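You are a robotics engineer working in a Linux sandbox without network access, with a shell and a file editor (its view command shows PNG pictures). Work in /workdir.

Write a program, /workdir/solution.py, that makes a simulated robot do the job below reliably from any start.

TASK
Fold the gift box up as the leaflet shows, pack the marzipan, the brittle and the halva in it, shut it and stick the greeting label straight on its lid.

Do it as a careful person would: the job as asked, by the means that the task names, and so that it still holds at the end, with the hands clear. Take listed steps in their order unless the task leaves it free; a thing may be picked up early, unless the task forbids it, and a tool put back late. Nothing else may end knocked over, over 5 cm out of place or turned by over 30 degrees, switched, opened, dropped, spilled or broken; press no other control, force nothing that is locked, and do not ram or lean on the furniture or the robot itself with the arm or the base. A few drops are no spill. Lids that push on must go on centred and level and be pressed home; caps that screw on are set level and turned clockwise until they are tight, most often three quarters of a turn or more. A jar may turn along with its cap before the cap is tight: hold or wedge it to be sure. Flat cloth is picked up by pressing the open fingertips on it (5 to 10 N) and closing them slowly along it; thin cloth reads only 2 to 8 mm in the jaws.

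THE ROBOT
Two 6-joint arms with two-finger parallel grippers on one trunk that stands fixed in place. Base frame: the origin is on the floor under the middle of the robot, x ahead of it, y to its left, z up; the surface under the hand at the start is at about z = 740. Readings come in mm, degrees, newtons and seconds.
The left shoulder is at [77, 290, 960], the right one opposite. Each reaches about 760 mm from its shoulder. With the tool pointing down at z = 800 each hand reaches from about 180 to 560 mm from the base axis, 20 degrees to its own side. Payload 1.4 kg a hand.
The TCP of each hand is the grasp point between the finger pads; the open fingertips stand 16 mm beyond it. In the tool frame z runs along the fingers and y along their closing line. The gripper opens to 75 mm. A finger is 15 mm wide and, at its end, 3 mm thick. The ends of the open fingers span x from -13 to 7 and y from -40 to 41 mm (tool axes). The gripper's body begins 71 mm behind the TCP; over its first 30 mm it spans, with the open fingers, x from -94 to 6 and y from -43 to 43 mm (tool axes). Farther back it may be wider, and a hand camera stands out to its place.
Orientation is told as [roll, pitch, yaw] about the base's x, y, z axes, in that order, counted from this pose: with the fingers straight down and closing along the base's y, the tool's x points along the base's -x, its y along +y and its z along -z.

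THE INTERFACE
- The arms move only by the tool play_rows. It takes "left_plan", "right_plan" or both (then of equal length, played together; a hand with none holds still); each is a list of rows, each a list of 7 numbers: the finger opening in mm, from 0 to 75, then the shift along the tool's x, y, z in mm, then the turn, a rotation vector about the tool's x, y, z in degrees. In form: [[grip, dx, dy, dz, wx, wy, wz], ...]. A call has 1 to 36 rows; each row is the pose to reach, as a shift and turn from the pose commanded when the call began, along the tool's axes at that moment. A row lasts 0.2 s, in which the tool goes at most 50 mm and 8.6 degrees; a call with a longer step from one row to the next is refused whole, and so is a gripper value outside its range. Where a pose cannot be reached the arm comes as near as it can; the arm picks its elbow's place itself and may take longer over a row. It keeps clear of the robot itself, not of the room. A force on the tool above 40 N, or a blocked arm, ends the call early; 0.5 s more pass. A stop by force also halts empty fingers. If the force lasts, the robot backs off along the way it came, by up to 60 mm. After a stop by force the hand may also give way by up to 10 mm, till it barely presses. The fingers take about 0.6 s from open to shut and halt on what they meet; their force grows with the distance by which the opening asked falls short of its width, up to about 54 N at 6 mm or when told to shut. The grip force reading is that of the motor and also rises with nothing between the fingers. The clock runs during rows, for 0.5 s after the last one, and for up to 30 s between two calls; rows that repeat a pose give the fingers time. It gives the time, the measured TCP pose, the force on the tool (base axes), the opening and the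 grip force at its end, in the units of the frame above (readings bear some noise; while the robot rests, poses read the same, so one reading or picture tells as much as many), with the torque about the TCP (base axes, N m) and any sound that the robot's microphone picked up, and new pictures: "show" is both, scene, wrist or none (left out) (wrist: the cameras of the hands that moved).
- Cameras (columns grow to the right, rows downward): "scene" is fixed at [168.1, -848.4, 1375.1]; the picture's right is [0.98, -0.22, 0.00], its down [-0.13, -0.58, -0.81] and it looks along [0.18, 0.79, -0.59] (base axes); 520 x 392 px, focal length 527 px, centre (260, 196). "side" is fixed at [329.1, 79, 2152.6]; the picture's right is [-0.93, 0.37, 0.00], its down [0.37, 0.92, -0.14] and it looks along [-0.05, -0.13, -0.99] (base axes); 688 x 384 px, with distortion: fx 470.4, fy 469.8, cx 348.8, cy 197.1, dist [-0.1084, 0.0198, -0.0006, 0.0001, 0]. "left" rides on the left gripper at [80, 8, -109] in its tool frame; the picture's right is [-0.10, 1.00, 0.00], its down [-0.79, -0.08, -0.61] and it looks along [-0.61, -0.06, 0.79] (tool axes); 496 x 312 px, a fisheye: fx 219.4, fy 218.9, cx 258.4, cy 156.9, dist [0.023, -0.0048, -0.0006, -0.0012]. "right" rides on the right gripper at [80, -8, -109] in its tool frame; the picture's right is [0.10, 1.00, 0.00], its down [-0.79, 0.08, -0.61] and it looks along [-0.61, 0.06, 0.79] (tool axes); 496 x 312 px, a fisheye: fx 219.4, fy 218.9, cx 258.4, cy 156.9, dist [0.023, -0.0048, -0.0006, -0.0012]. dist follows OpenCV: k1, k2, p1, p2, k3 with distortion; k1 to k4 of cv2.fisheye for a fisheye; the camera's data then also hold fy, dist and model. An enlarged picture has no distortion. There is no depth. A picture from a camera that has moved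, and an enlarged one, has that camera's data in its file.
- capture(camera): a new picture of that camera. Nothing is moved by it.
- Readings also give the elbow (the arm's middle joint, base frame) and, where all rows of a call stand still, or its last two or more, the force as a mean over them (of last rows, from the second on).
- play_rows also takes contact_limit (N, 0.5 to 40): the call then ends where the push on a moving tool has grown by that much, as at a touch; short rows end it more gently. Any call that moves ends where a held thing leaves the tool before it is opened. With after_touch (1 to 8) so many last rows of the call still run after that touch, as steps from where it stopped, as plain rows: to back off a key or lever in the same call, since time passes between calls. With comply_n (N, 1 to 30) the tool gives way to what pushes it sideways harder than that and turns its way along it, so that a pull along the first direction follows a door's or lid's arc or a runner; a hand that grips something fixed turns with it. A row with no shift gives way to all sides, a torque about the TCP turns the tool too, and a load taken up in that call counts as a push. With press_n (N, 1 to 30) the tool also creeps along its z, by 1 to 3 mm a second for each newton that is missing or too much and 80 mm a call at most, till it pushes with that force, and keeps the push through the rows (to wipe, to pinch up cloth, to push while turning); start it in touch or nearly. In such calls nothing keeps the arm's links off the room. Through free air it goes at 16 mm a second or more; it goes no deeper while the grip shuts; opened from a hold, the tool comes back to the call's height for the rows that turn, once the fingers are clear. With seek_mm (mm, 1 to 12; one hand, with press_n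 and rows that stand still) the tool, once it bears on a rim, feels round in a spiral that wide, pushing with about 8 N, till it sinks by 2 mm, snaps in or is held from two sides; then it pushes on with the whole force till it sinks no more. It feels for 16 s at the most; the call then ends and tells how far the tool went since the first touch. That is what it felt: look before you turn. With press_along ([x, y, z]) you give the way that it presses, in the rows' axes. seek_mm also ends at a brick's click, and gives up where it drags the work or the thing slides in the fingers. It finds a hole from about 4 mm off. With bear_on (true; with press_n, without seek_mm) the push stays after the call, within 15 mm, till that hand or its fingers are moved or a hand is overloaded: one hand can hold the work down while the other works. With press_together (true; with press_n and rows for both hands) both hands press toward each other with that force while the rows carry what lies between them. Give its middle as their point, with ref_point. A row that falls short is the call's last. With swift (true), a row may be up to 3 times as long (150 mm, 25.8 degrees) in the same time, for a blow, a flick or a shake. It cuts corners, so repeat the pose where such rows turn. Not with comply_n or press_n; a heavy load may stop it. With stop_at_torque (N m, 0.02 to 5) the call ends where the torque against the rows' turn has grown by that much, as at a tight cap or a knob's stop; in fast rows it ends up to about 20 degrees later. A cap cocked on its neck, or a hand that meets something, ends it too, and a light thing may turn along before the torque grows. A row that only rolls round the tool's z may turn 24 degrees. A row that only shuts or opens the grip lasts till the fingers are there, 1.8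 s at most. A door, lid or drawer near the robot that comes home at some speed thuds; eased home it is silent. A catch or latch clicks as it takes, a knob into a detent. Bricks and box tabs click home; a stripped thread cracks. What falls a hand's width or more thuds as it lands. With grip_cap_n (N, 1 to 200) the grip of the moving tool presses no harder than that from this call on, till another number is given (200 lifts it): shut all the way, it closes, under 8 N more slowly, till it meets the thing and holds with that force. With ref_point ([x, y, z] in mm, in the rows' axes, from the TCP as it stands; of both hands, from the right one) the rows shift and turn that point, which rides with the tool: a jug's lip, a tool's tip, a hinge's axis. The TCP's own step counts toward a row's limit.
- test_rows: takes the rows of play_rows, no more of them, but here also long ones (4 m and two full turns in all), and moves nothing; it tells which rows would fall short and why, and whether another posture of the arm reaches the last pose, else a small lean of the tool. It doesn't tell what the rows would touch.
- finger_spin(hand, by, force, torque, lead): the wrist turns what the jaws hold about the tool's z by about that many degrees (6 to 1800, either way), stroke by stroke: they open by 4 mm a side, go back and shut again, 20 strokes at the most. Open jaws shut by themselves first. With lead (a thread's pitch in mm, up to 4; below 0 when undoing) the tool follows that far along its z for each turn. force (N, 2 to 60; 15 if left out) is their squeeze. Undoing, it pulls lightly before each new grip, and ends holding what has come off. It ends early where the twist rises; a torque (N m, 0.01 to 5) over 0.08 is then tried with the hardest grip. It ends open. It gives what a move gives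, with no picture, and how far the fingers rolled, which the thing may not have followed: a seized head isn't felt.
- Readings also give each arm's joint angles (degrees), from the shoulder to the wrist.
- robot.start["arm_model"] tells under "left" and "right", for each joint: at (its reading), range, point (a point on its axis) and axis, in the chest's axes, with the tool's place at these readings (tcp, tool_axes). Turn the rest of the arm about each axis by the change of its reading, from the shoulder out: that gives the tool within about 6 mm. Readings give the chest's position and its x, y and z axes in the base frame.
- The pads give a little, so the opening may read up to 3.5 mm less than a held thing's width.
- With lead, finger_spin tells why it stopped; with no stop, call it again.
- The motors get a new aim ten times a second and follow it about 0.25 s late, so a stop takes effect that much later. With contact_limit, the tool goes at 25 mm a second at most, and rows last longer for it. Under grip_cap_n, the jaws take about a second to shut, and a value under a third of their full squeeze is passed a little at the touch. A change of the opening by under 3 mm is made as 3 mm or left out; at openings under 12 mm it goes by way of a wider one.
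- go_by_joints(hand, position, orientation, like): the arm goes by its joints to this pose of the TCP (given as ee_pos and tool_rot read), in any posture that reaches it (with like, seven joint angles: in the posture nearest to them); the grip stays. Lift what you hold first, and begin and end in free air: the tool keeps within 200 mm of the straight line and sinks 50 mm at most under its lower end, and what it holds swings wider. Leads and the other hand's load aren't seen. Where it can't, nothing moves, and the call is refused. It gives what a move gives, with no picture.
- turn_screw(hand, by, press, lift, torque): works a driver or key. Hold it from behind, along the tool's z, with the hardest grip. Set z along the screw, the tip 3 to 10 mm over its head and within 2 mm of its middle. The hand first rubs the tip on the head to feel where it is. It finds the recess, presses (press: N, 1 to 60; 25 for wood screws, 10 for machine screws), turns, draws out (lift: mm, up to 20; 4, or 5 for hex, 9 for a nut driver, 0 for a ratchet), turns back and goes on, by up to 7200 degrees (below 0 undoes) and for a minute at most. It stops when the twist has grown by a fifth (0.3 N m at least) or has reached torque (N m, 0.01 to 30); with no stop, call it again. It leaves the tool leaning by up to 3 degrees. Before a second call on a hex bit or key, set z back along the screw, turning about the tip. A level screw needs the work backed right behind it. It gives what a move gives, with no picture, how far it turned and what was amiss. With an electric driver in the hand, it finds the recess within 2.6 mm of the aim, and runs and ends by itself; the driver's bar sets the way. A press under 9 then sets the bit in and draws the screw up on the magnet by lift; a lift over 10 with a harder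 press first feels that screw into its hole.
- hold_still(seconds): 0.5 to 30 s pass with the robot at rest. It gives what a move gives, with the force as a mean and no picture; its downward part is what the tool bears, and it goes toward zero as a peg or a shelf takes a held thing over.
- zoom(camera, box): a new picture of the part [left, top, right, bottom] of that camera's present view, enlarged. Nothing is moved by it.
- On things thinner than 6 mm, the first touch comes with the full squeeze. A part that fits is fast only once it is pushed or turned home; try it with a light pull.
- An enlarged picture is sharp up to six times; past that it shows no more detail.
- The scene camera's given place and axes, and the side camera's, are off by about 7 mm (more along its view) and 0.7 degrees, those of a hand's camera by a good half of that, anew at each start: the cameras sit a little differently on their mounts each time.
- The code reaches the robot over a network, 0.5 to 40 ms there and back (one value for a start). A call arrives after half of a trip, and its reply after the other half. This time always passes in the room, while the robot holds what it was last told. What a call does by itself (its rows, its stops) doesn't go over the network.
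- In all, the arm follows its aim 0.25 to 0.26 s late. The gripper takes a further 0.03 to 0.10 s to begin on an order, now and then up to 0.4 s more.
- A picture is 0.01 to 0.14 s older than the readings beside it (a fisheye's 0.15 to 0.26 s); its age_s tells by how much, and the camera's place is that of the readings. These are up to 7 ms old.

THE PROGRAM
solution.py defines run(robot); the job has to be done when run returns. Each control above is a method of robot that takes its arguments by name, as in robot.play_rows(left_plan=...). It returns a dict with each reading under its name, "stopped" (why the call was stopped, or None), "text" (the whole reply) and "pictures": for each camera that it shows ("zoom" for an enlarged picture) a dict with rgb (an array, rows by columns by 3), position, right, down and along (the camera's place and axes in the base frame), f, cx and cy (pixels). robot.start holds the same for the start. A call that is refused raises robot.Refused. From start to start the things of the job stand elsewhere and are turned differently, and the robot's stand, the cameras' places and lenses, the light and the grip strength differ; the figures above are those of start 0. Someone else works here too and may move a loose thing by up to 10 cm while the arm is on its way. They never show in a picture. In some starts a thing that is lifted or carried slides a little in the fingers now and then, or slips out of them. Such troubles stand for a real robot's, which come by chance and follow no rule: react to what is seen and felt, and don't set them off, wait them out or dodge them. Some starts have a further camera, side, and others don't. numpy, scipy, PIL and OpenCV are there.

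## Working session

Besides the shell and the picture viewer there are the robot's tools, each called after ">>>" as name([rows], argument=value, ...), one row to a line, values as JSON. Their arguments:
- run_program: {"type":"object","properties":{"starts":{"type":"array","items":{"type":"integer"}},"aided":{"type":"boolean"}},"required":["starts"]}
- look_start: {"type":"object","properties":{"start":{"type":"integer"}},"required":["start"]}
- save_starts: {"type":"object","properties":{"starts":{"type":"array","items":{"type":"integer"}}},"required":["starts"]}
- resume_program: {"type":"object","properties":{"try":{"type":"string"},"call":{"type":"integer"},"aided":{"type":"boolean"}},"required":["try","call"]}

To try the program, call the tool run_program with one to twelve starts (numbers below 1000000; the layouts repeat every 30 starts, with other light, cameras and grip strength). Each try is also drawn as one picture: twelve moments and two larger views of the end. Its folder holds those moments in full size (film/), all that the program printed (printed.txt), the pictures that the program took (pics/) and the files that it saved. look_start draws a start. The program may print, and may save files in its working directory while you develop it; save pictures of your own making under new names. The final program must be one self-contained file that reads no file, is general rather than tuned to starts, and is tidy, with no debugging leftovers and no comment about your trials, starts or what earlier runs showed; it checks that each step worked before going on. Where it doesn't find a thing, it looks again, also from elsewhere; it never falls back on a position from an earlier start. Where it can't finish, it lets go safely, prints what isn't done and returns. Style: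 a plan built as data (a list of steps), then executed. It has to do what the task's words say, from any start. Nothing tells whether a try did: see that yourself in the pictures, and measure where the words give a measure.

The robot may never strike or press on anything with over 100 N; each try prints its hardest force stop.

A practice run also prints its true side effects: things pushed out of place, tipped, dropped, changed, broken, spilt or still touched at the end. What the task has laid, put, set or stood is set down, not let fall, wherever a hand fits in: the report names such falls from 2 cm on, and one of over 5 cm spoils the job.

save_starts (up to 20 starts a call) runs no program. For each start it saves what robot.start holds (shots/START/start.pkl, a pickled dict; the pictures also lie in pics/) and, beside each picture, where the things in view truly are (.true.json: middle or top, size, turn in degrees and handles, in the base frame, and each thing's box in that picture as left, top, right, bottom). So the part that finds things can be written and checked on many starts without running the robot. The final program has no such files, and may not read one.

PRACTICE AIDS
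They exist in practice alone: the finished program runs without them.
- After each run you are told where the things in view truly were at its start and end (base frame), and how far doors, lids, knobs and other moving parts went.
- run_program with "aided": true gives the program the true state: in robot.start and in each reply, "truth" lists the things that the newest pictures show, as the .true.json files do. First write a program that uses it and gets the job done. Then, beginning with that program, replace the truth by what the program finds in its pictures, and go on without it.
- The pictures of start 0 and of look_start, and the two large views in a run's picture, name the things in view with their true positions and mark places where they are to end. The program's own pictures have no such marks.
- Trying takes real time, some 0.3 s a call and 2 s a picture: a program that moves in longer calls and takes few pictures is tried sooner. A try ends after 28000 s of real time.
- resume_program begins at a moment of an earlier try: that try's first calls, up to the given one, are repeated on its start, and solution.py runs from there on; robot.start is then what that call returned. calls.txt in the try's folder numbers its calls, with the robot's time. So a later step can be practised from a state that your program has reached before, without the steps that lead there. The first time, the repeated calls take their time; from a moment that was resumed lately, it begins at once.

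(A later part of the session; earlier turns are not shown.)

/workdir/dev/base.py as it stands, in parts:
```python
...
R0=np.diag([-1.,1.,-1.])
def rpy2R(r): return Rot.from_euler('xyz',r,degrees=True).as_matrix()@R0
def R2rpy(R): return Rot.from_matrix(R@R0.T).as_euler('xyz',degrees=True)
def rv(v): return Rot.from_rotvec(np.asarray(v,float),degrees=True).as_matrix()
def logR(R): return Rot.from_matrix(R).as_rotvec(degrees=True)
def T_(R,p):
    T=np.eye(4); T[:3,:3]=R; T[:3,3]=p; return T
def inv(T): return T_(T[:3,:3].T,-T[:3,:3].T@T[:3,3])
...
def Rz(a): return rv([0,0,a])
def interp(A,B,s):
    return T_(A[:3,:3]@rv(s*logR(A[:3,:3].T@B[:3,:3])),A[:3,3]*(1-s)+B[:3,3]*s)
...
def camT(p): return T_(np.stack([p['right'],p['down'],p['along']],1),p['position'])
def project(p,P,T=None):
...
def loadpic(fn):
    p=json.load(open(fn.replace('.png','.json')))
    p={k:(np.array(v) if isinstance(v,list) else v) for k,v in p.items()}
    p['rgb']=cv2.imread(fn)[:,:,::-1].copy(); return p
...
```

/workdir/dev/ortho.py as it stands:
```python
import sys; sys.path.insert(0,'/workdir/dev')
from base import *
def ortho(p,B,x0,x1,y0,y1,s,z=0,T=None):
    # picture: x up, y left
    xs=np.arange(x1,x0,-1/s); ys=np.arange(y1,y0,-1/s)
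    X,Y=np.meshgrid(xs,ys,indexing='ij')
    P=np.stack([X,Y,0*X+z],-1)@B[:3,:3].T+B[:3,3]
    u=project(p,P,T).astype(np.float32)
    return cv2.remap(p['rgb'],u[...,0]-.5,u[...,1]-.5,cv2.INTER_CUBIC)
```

>>> run_program(starts=[0])

```text
start 0: the program ran to its end; ended at 22 s after 28 calls; force stops 0; side effects: none; picture: runs/005_start0/film.png
truly, at the start (base frame, mm): gift box middle [288.0, -128.0, 741.0], turned -97.0 degrees; marzipan middle [240.0, 225.0, 757.0], turned -91.0 degrees; gift box inside top [292.0, -128.0, 743.0], turned -97.0 degrees; brittle middle [322.0, 230.0, 756.0], turned -87.0 degrees; halva middle [404.0, 234.0, 757.0], turned -83.0 degrees; greeting label middle [409.0, -408.0, 815.0], turned -119.0 degrees; gift box left inner wall middle [312.0, 70.0, 741.0], turned to 0.0 degrees (shut 90.0, open 0.0); gift box back wall middle [381.0, -139.0, 741.0], turned to -0.0 degrees (shut 90.0, open 0.0); sweets board middle [322.0, 230.0, 744.0], turned -87.0 degrees; gift box left wall top middle [308.0, 36.0, 741.0], turned to 0.0 degrees (shut 90.0, open 0.0); gift box front wall middle [196.0, -117.0, 741.0], turned to 0.0 degrees (shut 90.0, open 0.0); gift box left outer wall middle [304.0, 1.0, 741.0], turned to 0.0 degrees (shut 90.0, open 0.0); gift box left back ear middle [394.0, -17.0, 741.0], turned to 0.0 degrees (shut 90.0, open 0.0); gift box right outer wall middle [273.0, -257.0, 741.0], turned to 0.0 degrees (shut 90.0, open 0.0); gift box right back ear middle [365.0, -260.0, 741.0], turned to 0.0 degrees (shut 90.0, open 0.0); gift box left front ear middle [212.0, 5.0, 741.0], turned to -0.0 degrees (shut 90.0, open 0.0)
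truly, at the end (base frame, mm): gift box middle [288.0, -128.0, 741.0], turned -97.0 degrees; marzipan middle [240.0, 225.0, 757.0], turned -91.0 degrees; gift box inside top [292.0, -128.0, 743.0], turned -97.0 degrees; brittle middle [322.0, 230.0, 756.0], turned -87.0 degrees; halva middle [404.0, 234.0, 757.0], turned -83.0 degrees; greeting label middle [409.0, -408.0, 815.0], turned -119.0 degrees; label feeder middle [445.0, -428.0, 777.0], turned -119.0 degrees; gift box right lid wing middle [459.0, -260.0, 741.0], turned to 0.0 degrees (shut 90.0, open 0.0); gift box right back ear middle [365.0, -260.0, 741.0], turned to 0.0 degrees (shut 90.0, open 0.0); gift box right inner wall middle [264.0, -326.0, 741.0], turned to 0.0 degrees (shut 90.0, open 0.0); gift box right wall top middle [269.0, -292.0, 741.0], turned to 0.0 degrees (shut 90.0, open 0.0); sweets board middle [322.0, 230.0, 744.0], turned -87.0 degrees; gift box right outer wall middle [273.0, -257.0, 741.0], turned to 0.0 degrees (shut 90.0, open 0.0); detergent tablet middle [746.0, -695.0, 964.0], turned 180.0 degrees; gift box lid middle [471.0, -150.0, 741.0], turned to -0.0 degrees (shut 90.0, open 0.0); gift box tuck flap middle [559.0, -161.0, 741.0], turned to -0.0 degrees (shut 90.0, open 0.0)
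truly, parts that move: gift box left inner wall turns from 90 (shut) to 0 (open) degrees: 0 at the start, 0 to 0 on the way, 0 at the end; gift box back wall turns from 90 (shut) to 0 (open) degrees: -0 at the start, -0 to -0 on the way, -0 at the end; gift box left wall top turns from 90 (shut) to 0 (open) degrees: 0 at the start, 0 to 0 on the way, 0 at the end; gift box front wall turns from 90 (shut) to 0 (open) degrees: 0 at the start, 0 to 0 on the way, 0 at the end; gift box left outer wall turns from 90 (shut) to 0 (open) degrees: 0 at the start, 0 to 0 on the way, 0 at the end; gift box left back ear turns from 90 (shut) to 0 (open) degrees: 0 at the start, 0 to 0 on the way, 0 at the end; gift box right outer wall turns from 90 (shut) to 0 (open) degrees: 0 at the start, 0 to 0 on the way, 0 at the end; gift box right back ear turns from 90 (shut) to 0 (open) degrees: 0 at the start, 0 to 0 on the way, 0 at the end
[ 374.4 -431.6 1044.3]
refused it found no way there; nothing moved
refused it found no way there; nothing moved
refused it found no way there; nothing moved
refused it found no way there; nothing moved
```

```bash
cd /workdir; ls runs/005_start0 runs/005_start0/pics; python3 -c "
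import sys; sys.path.insert(0,'dev')
from ortho import *
out=pickle.load(open('runs/005_start0/grip.pkl','rb'))
a=np.hstack([np.vstack([o[2]['rgb'],o[3]['rgb']]) for o in out])
a=(255*(a/255.)**.55).astype(np.uint8)
cv2.imwrite('v/a.png',np.vstack([a[:,:1560],np.pad(a[:,1560:],((0,0),(0,3120-a.shape[1]),(0,0)))])[:,:,::-1])
"
```

```text
runs/005_start0:
calls.txt
film
film.png
grip.pkl
pics
printed.txt
solution.py

runs/005_start0/pics:
000_left.json
000_left.png
000_right.json
000_right.png
000_scene.json
000_scene.png
000_side.json
000_side.png
006_zoom.json
006_zoom.png
007_zoom.json
007_zoom.png
011_zoom.json
011_zoom.png
012_zoom.json
012_zoom.png
017_zoom.json
017_zoom.png
018_zoom.json
018_zoom.png
022_zoom.json
022_zoom.png
023_zoom.json
023_zoom.png
027_zoom.json
027_zoom.png
028_zoom.json
028_zoom.png
029_right.json
029_right.png
030_right.json
030_right.png
031_right.json
031_right.png
```

View /workdir/v/a.png

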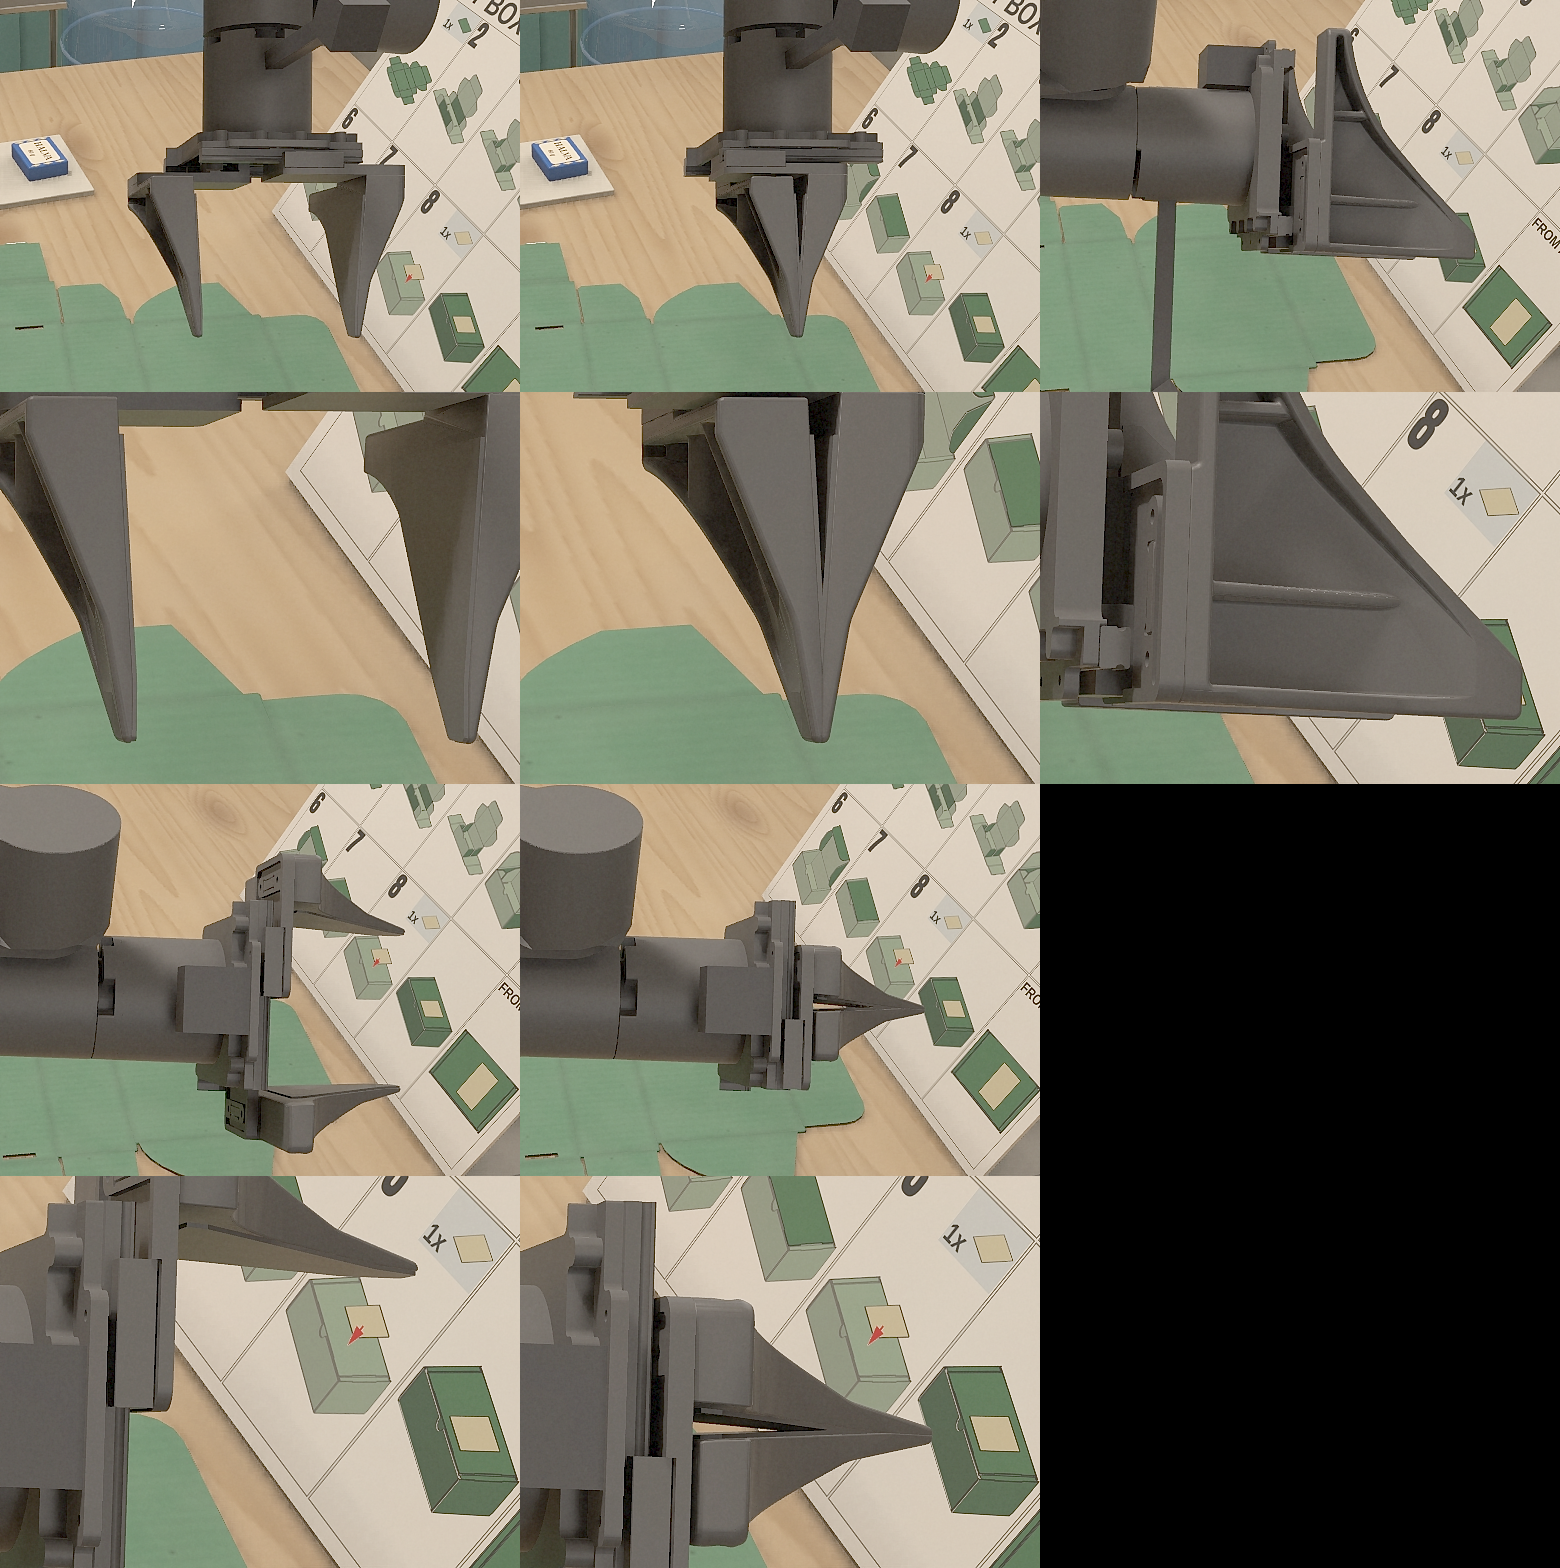

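```bash
cd /workdir; python3 -c "
import sys; sys.path.insert(0,'dev')
from ortho import *
out=pickle.load(open('runs/005_start0/grip.pkl','rb'))
def grid(a,x0,x1,y0,y1,s):
    a=(255*(a/255.)**.5).astype(np.uint8)
    for x in range(int(x0),int(x1)+1,10):
        r=int((x1-x)*s); cv2.line(a,(0,r),(a.shape[1],r),(255,0,0) if x%50==0 else (150,150,255),1); cv2.putText(a,str(x),(0,r),0,.4,(0,0,0))
    for y in range(int(y0),int(y1)+1,10):
        c=int((y1-y)*s); cv2.line(a,(c,0),(c,a.shape[0]),(255,0,0) if y%50==0 else (150,150,255),1); cv2.putText(a,str(y),(c,12),0,.35,(0,0,0))
    return a
res=[]
for i in (0,1,2):
    T,g,z,z2=out[i]
    print((inv(T)@np.r_[z['position'],1]))
T,g,z,z2=out[0]
B=T@T_(np.array([[0,0,1],[0,1,0],[-1,0,0]]),[7,0,0])
res.append(grid(ortho(z,B,-30,150,-80,80,4),-30,150,-80,80,4))
T,g,z,z2=out[1]
B=T@T_(np.array([[0,0,1],[0,1,0],[-1,0,0]]),[7,0,0])
res.append(grid(ortho(z,B,-30,150,-60,60,4),-30,150,-60,60,4))
T,g,z,z2=out[2]
s=np.sign((inv(T)@np.r_[z['position'],1])[1])
B=T@T_(np.array([[0,1,0],[0,0,1],[-1,0,0]]),[0,s*45,0])
res.append(grid(ortho(z,B,-30,150,-120,60,4),-30,150,-120,60,4))
cv2.imwrite('v/a.png',np.hstack(res)[:,:,::-1])
a=np.hstack([cv2.imread(f'runs/005_start0/pics/0{i}_right.png') for i in (29,30,31)])
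cv2.imwrite('v/b.png',(255*(a/255.)**.6).astype(np.uint8))
"
```

```text
[563.7  97.6 -13.5   1. ]
[563.3  97.7 -13.8   1. ]
[   3.7 -559.9 -176.3    1. ]
```

View /workdir/v/a.png

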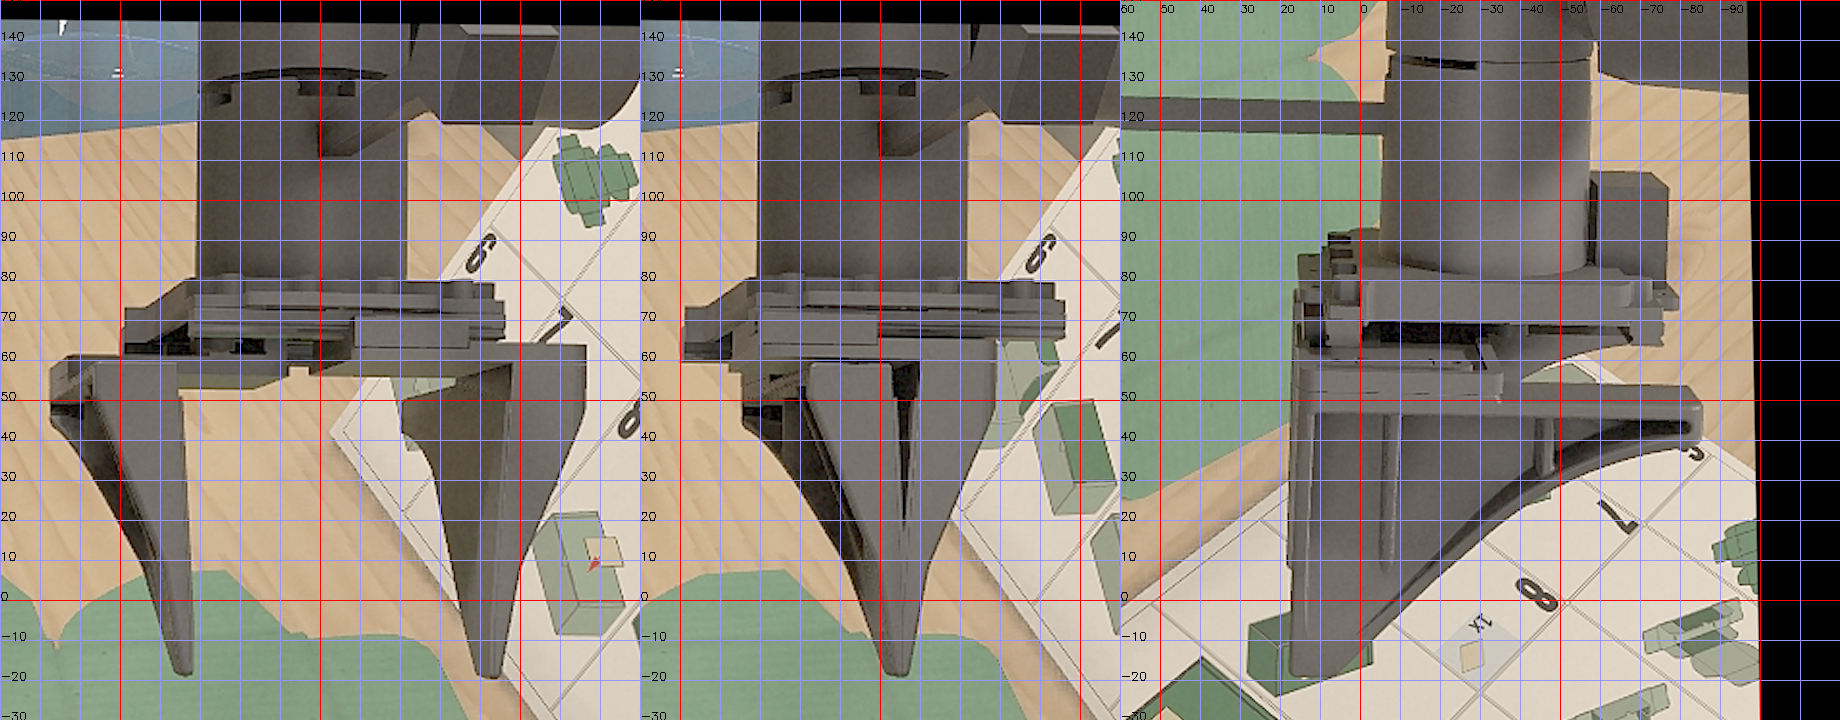

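View /workdir/v/b.png

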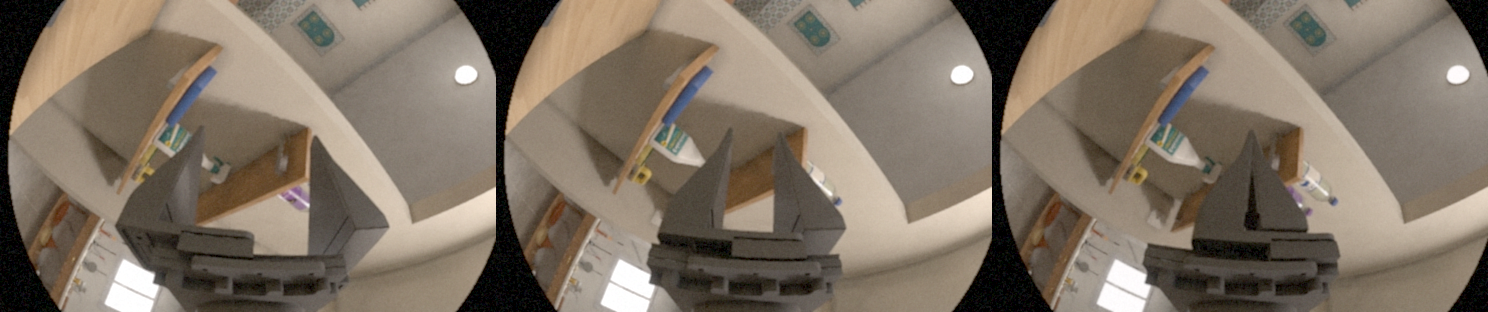

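```bash
cd /workdir; cat > dev/boxm.py <<'EOF'
# ---- the blank, flat, in the box frame: x to the lid, y to the left, z up from the card's middle plane
HALF_T=1.4
XW,XL,XT=61.6,124.6,244.3
YW,YTOP,YIN,YEAR,YWING=98.35,161.3,168.0,95.0,87.1
def mir(pts,sx=1,sy=1):
    p=np.array(pts,float)*[sx,sy]
    return p if sx*sy>0 else p[::-1]
def sym(pts):
    p=np.array(pts,float); return np.vstack([p,(p*[1,-1])[::-1]])
EAR=[(66.5,95),(121.5,95),(119.5,127),(106,152),(69.5,152),(66.5,149)]
WING=[(128,87.1),(237.5,87.1),(219,141),(178,141),(161,132),(146,119.5),(134,104)]
PANELS={}
def add(name,parent,piv,axis,poly):
    poly=np.array(poly,float)
    if np.sum(poly[:,0]*np.roll(poly[:,1],-1)-poly[:,1]*np.roll(poly[:,0],-1))<0: poly=poly[::-1]
    PANELS[name]=dict(parent=parent,piv=np.r_[piv,0.],axis=np.r_[axis,0.],poly=poly)
add('base',None,(0,0),(1,0),sym([(-XW,YW),(XW,YW)]))
add('front','base',(-XW,0),(0,1),sym([(-XW,YEAR),(-124,YEAR),(-124,10),(-117,7),(-114,2)]))
add('back','base',(XW,0),(0,-1),sym([(XW,YEAR),(XL,YEAR)]))
add('lid','back',(XL,0),(0,-1),sym([(XL,YWING),(XT,YWING)]))
add('tuck','lid',(XT,0),(0,-1),sym([(XT,82.3),(283,82),(292,79),(298.5,72.5),(301,63)]))
for s,n in ((1,'L'),(-1,'R')):
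    add('outer'+n,'base',(0,s*YW),(s,0),mir([(-62.5,YW),(62.5,YW),(62.5,YTOP),(-62.5,YTOP)],1,s))
    add('top'+n,'outer'+n,(0,s*YTOP),(s,0),mir([(-58,YTOP),(58,YTOP),(58,YIN),(-58,YIN)],1,s))
    add('inner'+n,'top'+n,(0,s*YIN),(s,0),mir([(-58,YIN),(58,YIN),(55.7,228.5),(-55.7,228.5)],1,s))
    add('earF'+n,'front',(0,s*YEAR),(s,0),mir(EAR,-1,s))
    add('earB'+n,'back',(0,s*YEAR),(s,0),mir(EAR,1,s))
    add('wing'+n,'lid',(0,s*YWING),(s,0),mir(WING,1,s))
def frames(ang):
    F={}
    for n,p in PANELS.items():
        if p['parent'] is None: F[n]=np.eye(4); continue
        R=rv(p['axis']*ang.get(n,0.))
        F[n]=F[p['parent']]@T_(R,p['piv']-R@p['piv'])
    return F
def tf(T,P): return np.asarray(P,float)@T[:3,:3].T+T[:3,3]
def flat_outline(step=4.):
    pts,nrm=[],[]
    polys=[p['poly'].astype(np.float32) for p in PANELS.values()]
    for poly in polys:
        for a,b in zip(poly,np.roll(poly,-1,0)):
            L=np.linalg.norm(b-a)
            if L<6: continue
            d=(b-a)/L; n=np.array([d[1],-d[0]])
            for s in np.linspace(2.5,L-2.5,max(1,int(L/step))):
                q=a+d*s
                if all(cv2.pointPolygonTest(o,tuple(float(v) for v in q+n*k),False)<0 for o in polys for k in (1,7)):
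                    pts.append(q); nrm.append(n)
    z=np.zeros((len(pts),1))
    return np.hstack([pts,z]),np.hstack([nrm,z])
def greenness(rgb):
    a=cv2.GaussianBlur(rgb.astype(np.float32),(0,0),.7)+6
    return np.log(a[...,1]/a[...,0])
def sample(img,u):
    u=(u-.5).astype(np.float32)
    return cv2.remap(img,u[...,0],u[...,1],cv2.INTER_LINEAR,borderMode=cv2.BORDER_CONSTANT,borderValue=np.nan)
def delta(x): return T_(rv(x[3:6]),x[:3])
def fit_flat(p,B,C,reaches=(20,12,8,5,3,3),prior=None):
    """refine camera pose C so that the flat blank at B fits"""
    P,N=flat_outline()
    P=tf(B,P+[0,0,HALF_T]); N=N@B[:3,:3].T
    g=greenness(p['rgb'])
    C0=C.copy()
    for reach in reaches:
        u=project(p,P,C); t=project(p,P+np.cross([0,0,1],N),C)-u
        n=np.stack([t[:,1],-t[:,0]],1); n/=np.linalg.norm(n,axis=1)[:,None]
        n*=np.sign(((project(p,P+N,C)-u)*n).sum(1))[:,None]
        s=np.arange(-reach-2,reach+2.1,.5)
        prof=sample(g,u[:,None]+s[None,:,None]*n[:,None])
        d=prof[:,:-6]-prof[:,6:]; d=np.where((prof[:,:-6]>.12)&(prof[:,6:]<.1),d,-1); d=np.nan_to_num(d,nan=-1)
        k=np.argmax(d,1); ok=d.max(1)>.3
        off=np.zeros(len(u))
        for i in np.flatnonzero(ok):
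            seg=prof[i,k[i]:k[i]+7]; off[i]=s[k[i]]+.5*np.sum((seg-seg[-1])/(seg[0]-seg[-1]))-.25
        tgt=u+off[:,None]*n
        from scipy.optimize import least_squares
        def res(x):
            return ((project(p,P[ok],C@delta(x))-tgt[ok])*n[ok]).sum(1)
        sol=least_squares(res,np.zeros(6),loss='soft_l1' if reach>6 else 'cauchy',f_scale=max(.5,reach/6))
        C=C@delta(sol.x)
    return C,ok.sum(),np.median(np.abs(sol.fun))
def draw_box(img,p,B,ang,C=None,scale=1,col=(255,0,255)):
    F=frames(ang)
    for n,q in PANELS.items():
        poly=q['poly']; pts=np.vstack([np.linspace(a,b,6) for a,b in zip(poly,np.roll(poly,-1,0))])
        u=project(p,tf(B@F[n],np.c_[pts,np.full(len(pts),HALF_T)]),C)*scale-.5
        cv2.polylines(img,[(u*16).astype(np.int32)],True,col,1,cv2.LINE_AA,4)
    return img
EOF
cat > dev/lib.py <<'EOF'
import sys,glob
for f in ('base','boxm'): exec(open(f'/workdir/dev/{f}.py').read())
exec(open('/workdir/dev/ortho.py').read().split('from base import *')[1])
def shot(i):
    d=pickle.load(open(f'/workdir/shots/{i}/start.pkl','rb')); T={}
    for f in glob.glob(f'/workdir/shots/{i}/pics/*.true.json'):
        for t in json.load(open(f))['things']: T[t['name']]=t
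    return d,T
def boxT(T):
    b=T['gift box']; return T_(Rz(b['yaw']+90),np.array(b['centre'])+[0,0,.4])
def save(fn,a): cv2.imwrite('/workdir/v/'+fn,np.ascontiguousarray(a[:,:,::-1]))
def tile(ims,n):
    h=max(i.shape[0] for i in ims); w=max(i.shape[1] for i in ims)
    ims=[np.pad(i,((0,h-i.shape[0]),(0,w-i.shape[1]),(0,0))) for i in ims]
    while len(ims)%n: ims.append(0*ims[0])
    return np.vstack([np.hstack(ims[k:k+n]) for k in range(0,len(ims),n)])
EOF
python3 -c "
exec(open('dev/lib.py').read())
fs=sorted(glob.glob('runs/004_start11/pics/*zoom.png'))
B=T_(Rz(21),[276,-7,741.4])
p=loadpic(fs[4]); C,n,e=fit_flat(p,B,camT(p)); print(n,e,(inv(camT(p))@C)[:3,3],logR((inv(camT(p))@C)[:3,:3]))
def grid(a,x0,x1,y0,y1,s):
    a=(255*(a/255.)**.7).astype(np.uint8)
    for n,q in PANELS.items():
        cv2.polylines(a,[np.int32(np.c_[(y1-q['poly'][:,1])*s,(x1-q['poly'][:,0])*s]*16)],True,(255,0,255),1,cv2.LINE_AA,4)
    for x in range(int(x0),int(x1)+1,10):
        r=int((x1-x)*s); cv2.line(a,(0,r),(8,r),(0,0,0),1); cv2.putText(a,str(x),(0,r),0,.4,(0,0,0))
    for y in range(int(y0),int(y1)+1,10):
        c=int((y1-y)*s); cv2.line(a,(c,0),(c,8),(0,0,0),1); cv2.putText(a,str(y),(c,12),0,.35,(0,0,0))
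    return a
p=loadpic(fs[6]); C6,n,e=fit_flat(p,B,C,(8,5,3,3)); print(n,e)
a=grid(ortho(p,B,-130,130,-240,10,4,1.4,C6),-130,130,-240,10,4)
p=loadpic(fs[7]); C7,n,e=fit_flat(p,B,C,(8,5,3,3)); print(n,e)
b=grid(ortho(p,B,50,310,-160,60,4,1.4,C7),50,310,-160,60,4)
save('a.png',np.hstack([a,b]))
"
```

```text
398 0.35016653590361113 [ 6.2 -1.   9.3] [ 0.6 -0.1 -0.9]
133 0.17793454072032536
206 0.39791725192631816
```

View /workdir/v/a.png

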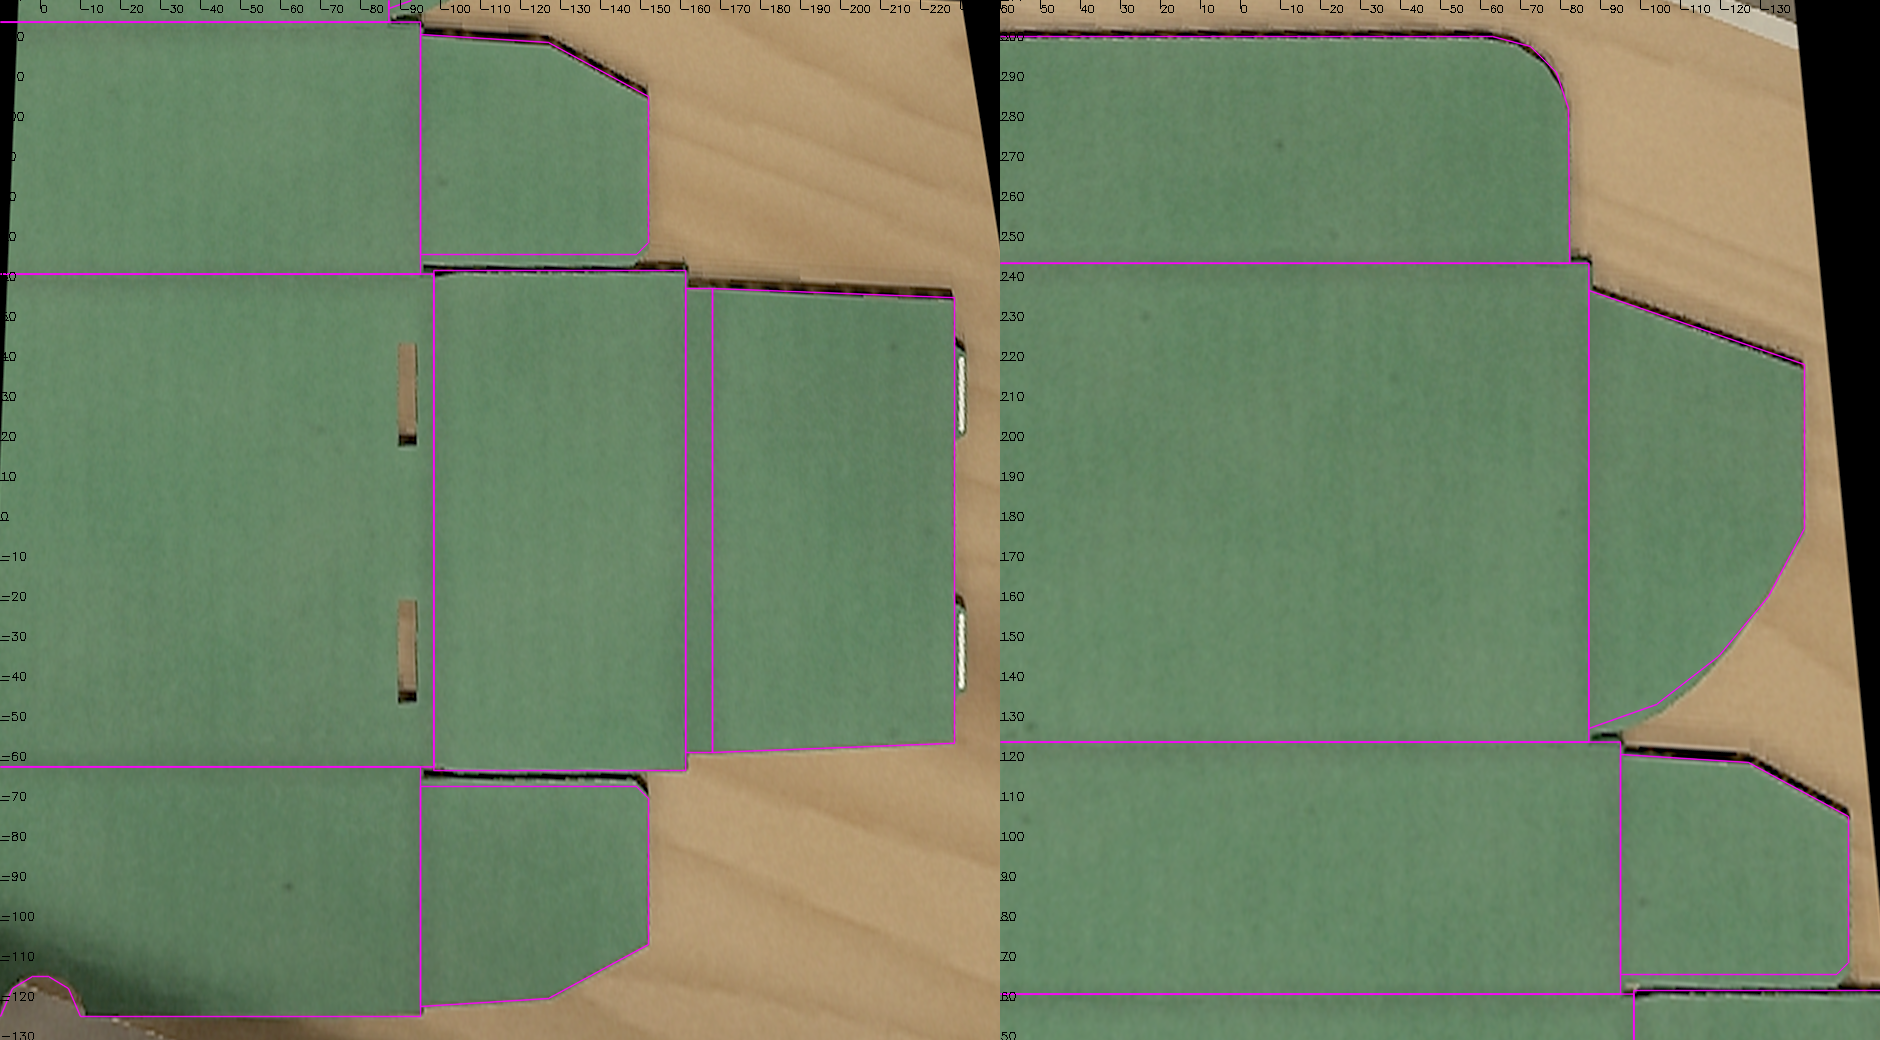

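```bash
cd /workdir; python3 - <<'EOF'
s=open('dev/boxm.py').read()
s=s.replace("EAR=[(66.5,95),(121.5,95),(119.5,127),(106,152),(69.5,152),(66.5,149)]","EAR=[(64.5,95),(121.5,95),(119.3,127),(106,152),(68.5,152),(64.5,148)]")
s=s.replace("WING=[(128,87.1),(237.5,87.1),(219,141),(178,141),(161,132),(146,119.5),(134,104)]","WING=[(126.5,87.1),(237.5,87.1),(219,141),(178,141),(161,132),(146,120),(138,112),(132,103),(128,95)]")
open('dev/boxm.py','w').write(s)
EOF
cat > dev/mot.py <<'EOF'
H=('left','right')
class Bot:
    def __init__(s,robot):
        s.robot=robot; s.r=robot.start
        s.cmd={h:pose(s.r,h) for h in H}; s.grip={h:s.r[h+'_finger_gap'] for h in H}
    def pose(s,h): return pose(s.r,h)
    def jump(s,h,T):
        s.r=s.robot.go_by_joints(hand=h,position=[float(v) for v in T[:3,3]],orientation=[float(v) for v in R2rpy(T[:3,:3])]); s.cmd[h]=T.copy(); return s.r
    def play(s,rows,**kw):
        n=max(len(v) for v in rows.values())
        rows={h:v+[v[-1]]*(n-len(v)) for h,v in rows.items()}
        for k in range(0,n,36):
            a={}
            for h,v in rows.items():
                I=inv(s.cmd[h])
                a[h+'_plan']=[[float(g)]+[float(x) for x in np.r_[(I@T)[:3,3],logR((I@T)[:3,:3])]] for T,g in v[k:k+36]]
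            s.r=s.robot.play_rows(**a,**{**kw,**({} if k+36>=n else {'show':'none'})})
            for h,v in rows.items(): s.cmd[h],s.grip[h]=v[k:k+36][-1]
            if s.r['stopped']:
                print('STOP',s.r['stopped'])
                for h in rows: s.cmd[h]=s.pose(h)
                break
        return s.r
    def line(s,A,B,g0,g1,mm=30,deg=8):
        n=int(max(1,np.ceil(np.linalg.norm(A[:3,3]-B[:3,3])/mm),np.ceil(np.linalg.norm(logR(A[:3,:3].T@B[:3,:3]))/deg)))
        return [(interp(A,B,(i+1)/n),g0+(g1-g0)*(i+1)/n) for i in range(n)]
    def move(s,mm=30,deg=8,hold=0,g=None,kw={},**tg):
        rows={}
        for h,Ts in tg.items():
            if not isinstance(Ts,list): Ts=[Ts]
            A=s.cmd[h]; g0=s.grip[h]; v=[]
            for T in Ts:
                g1=g0 if g is None else g
                if isinstance(T,tuple): T,g1=T
                v+=s.line(A,T,g0,g1,mm,deg); A=T; g0=g1
            rows[h]=v+[v[-1]]*hold
        return s.play(rows,**kw)
EOF
cat > dev/e3.py <<'EOF'
def run(robot):
    b=Bot(robot); rng=np.random.default_rng(1)
    t=[t for t in robot.start['truth'] if t['name']=='gift box'][0]
    B=T_(Rz(t['yaw']+90),np.array(t['centre'])+[0,0,.4])
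    out=[]
    for h,o,sg in (('left','right',1),('right','left',-1)):
        b.jump(o,T_(R0,[200,-sg*480,1000]))
        b.jump(h,T_(R0,[300,sg*100,950]))
        for i in range(24):
            if i%3==0:
                T=T_(rpy2R([rng.uniform(-35,35),rng.uniform(-20,25),rng.uniform(-60,60)-sg*20]),tf(B,[rng.uniform(0,100),sg*rng.uniform(-50,120),rng.uniform(90,200)]))
                t=robot.test_rows(**{h+'_plan':[[75]+list(np.r_[(inv(b.cmd[h])@T)[:3,3],logR((inv(b.cmd[h])@T)[:3,:3])])]})
                if 'short' in t['text']: print(t['text']); T=T_(R0,[300,sg*100,950])
            else:
                T=b.cmd[h]@delta(rng.normal(0,1,6)*[10,10,6,4,4,4])
            r=b.move(**{h:T},hold=2,kw=dict(show='wrist'))
            r2={k:v for k,v in r.items() if k!='pictures'}
            out.append((h,T,r2,r['pictures'][h]))
    pickle.dump((B,robot.start['arm_model'],out),open('cal.pkl','wb'))
EOF
cat dev/base.py dev/boxm.py dev/mot.py dev/e3.py > solution.py
```

```text
(no output)
```

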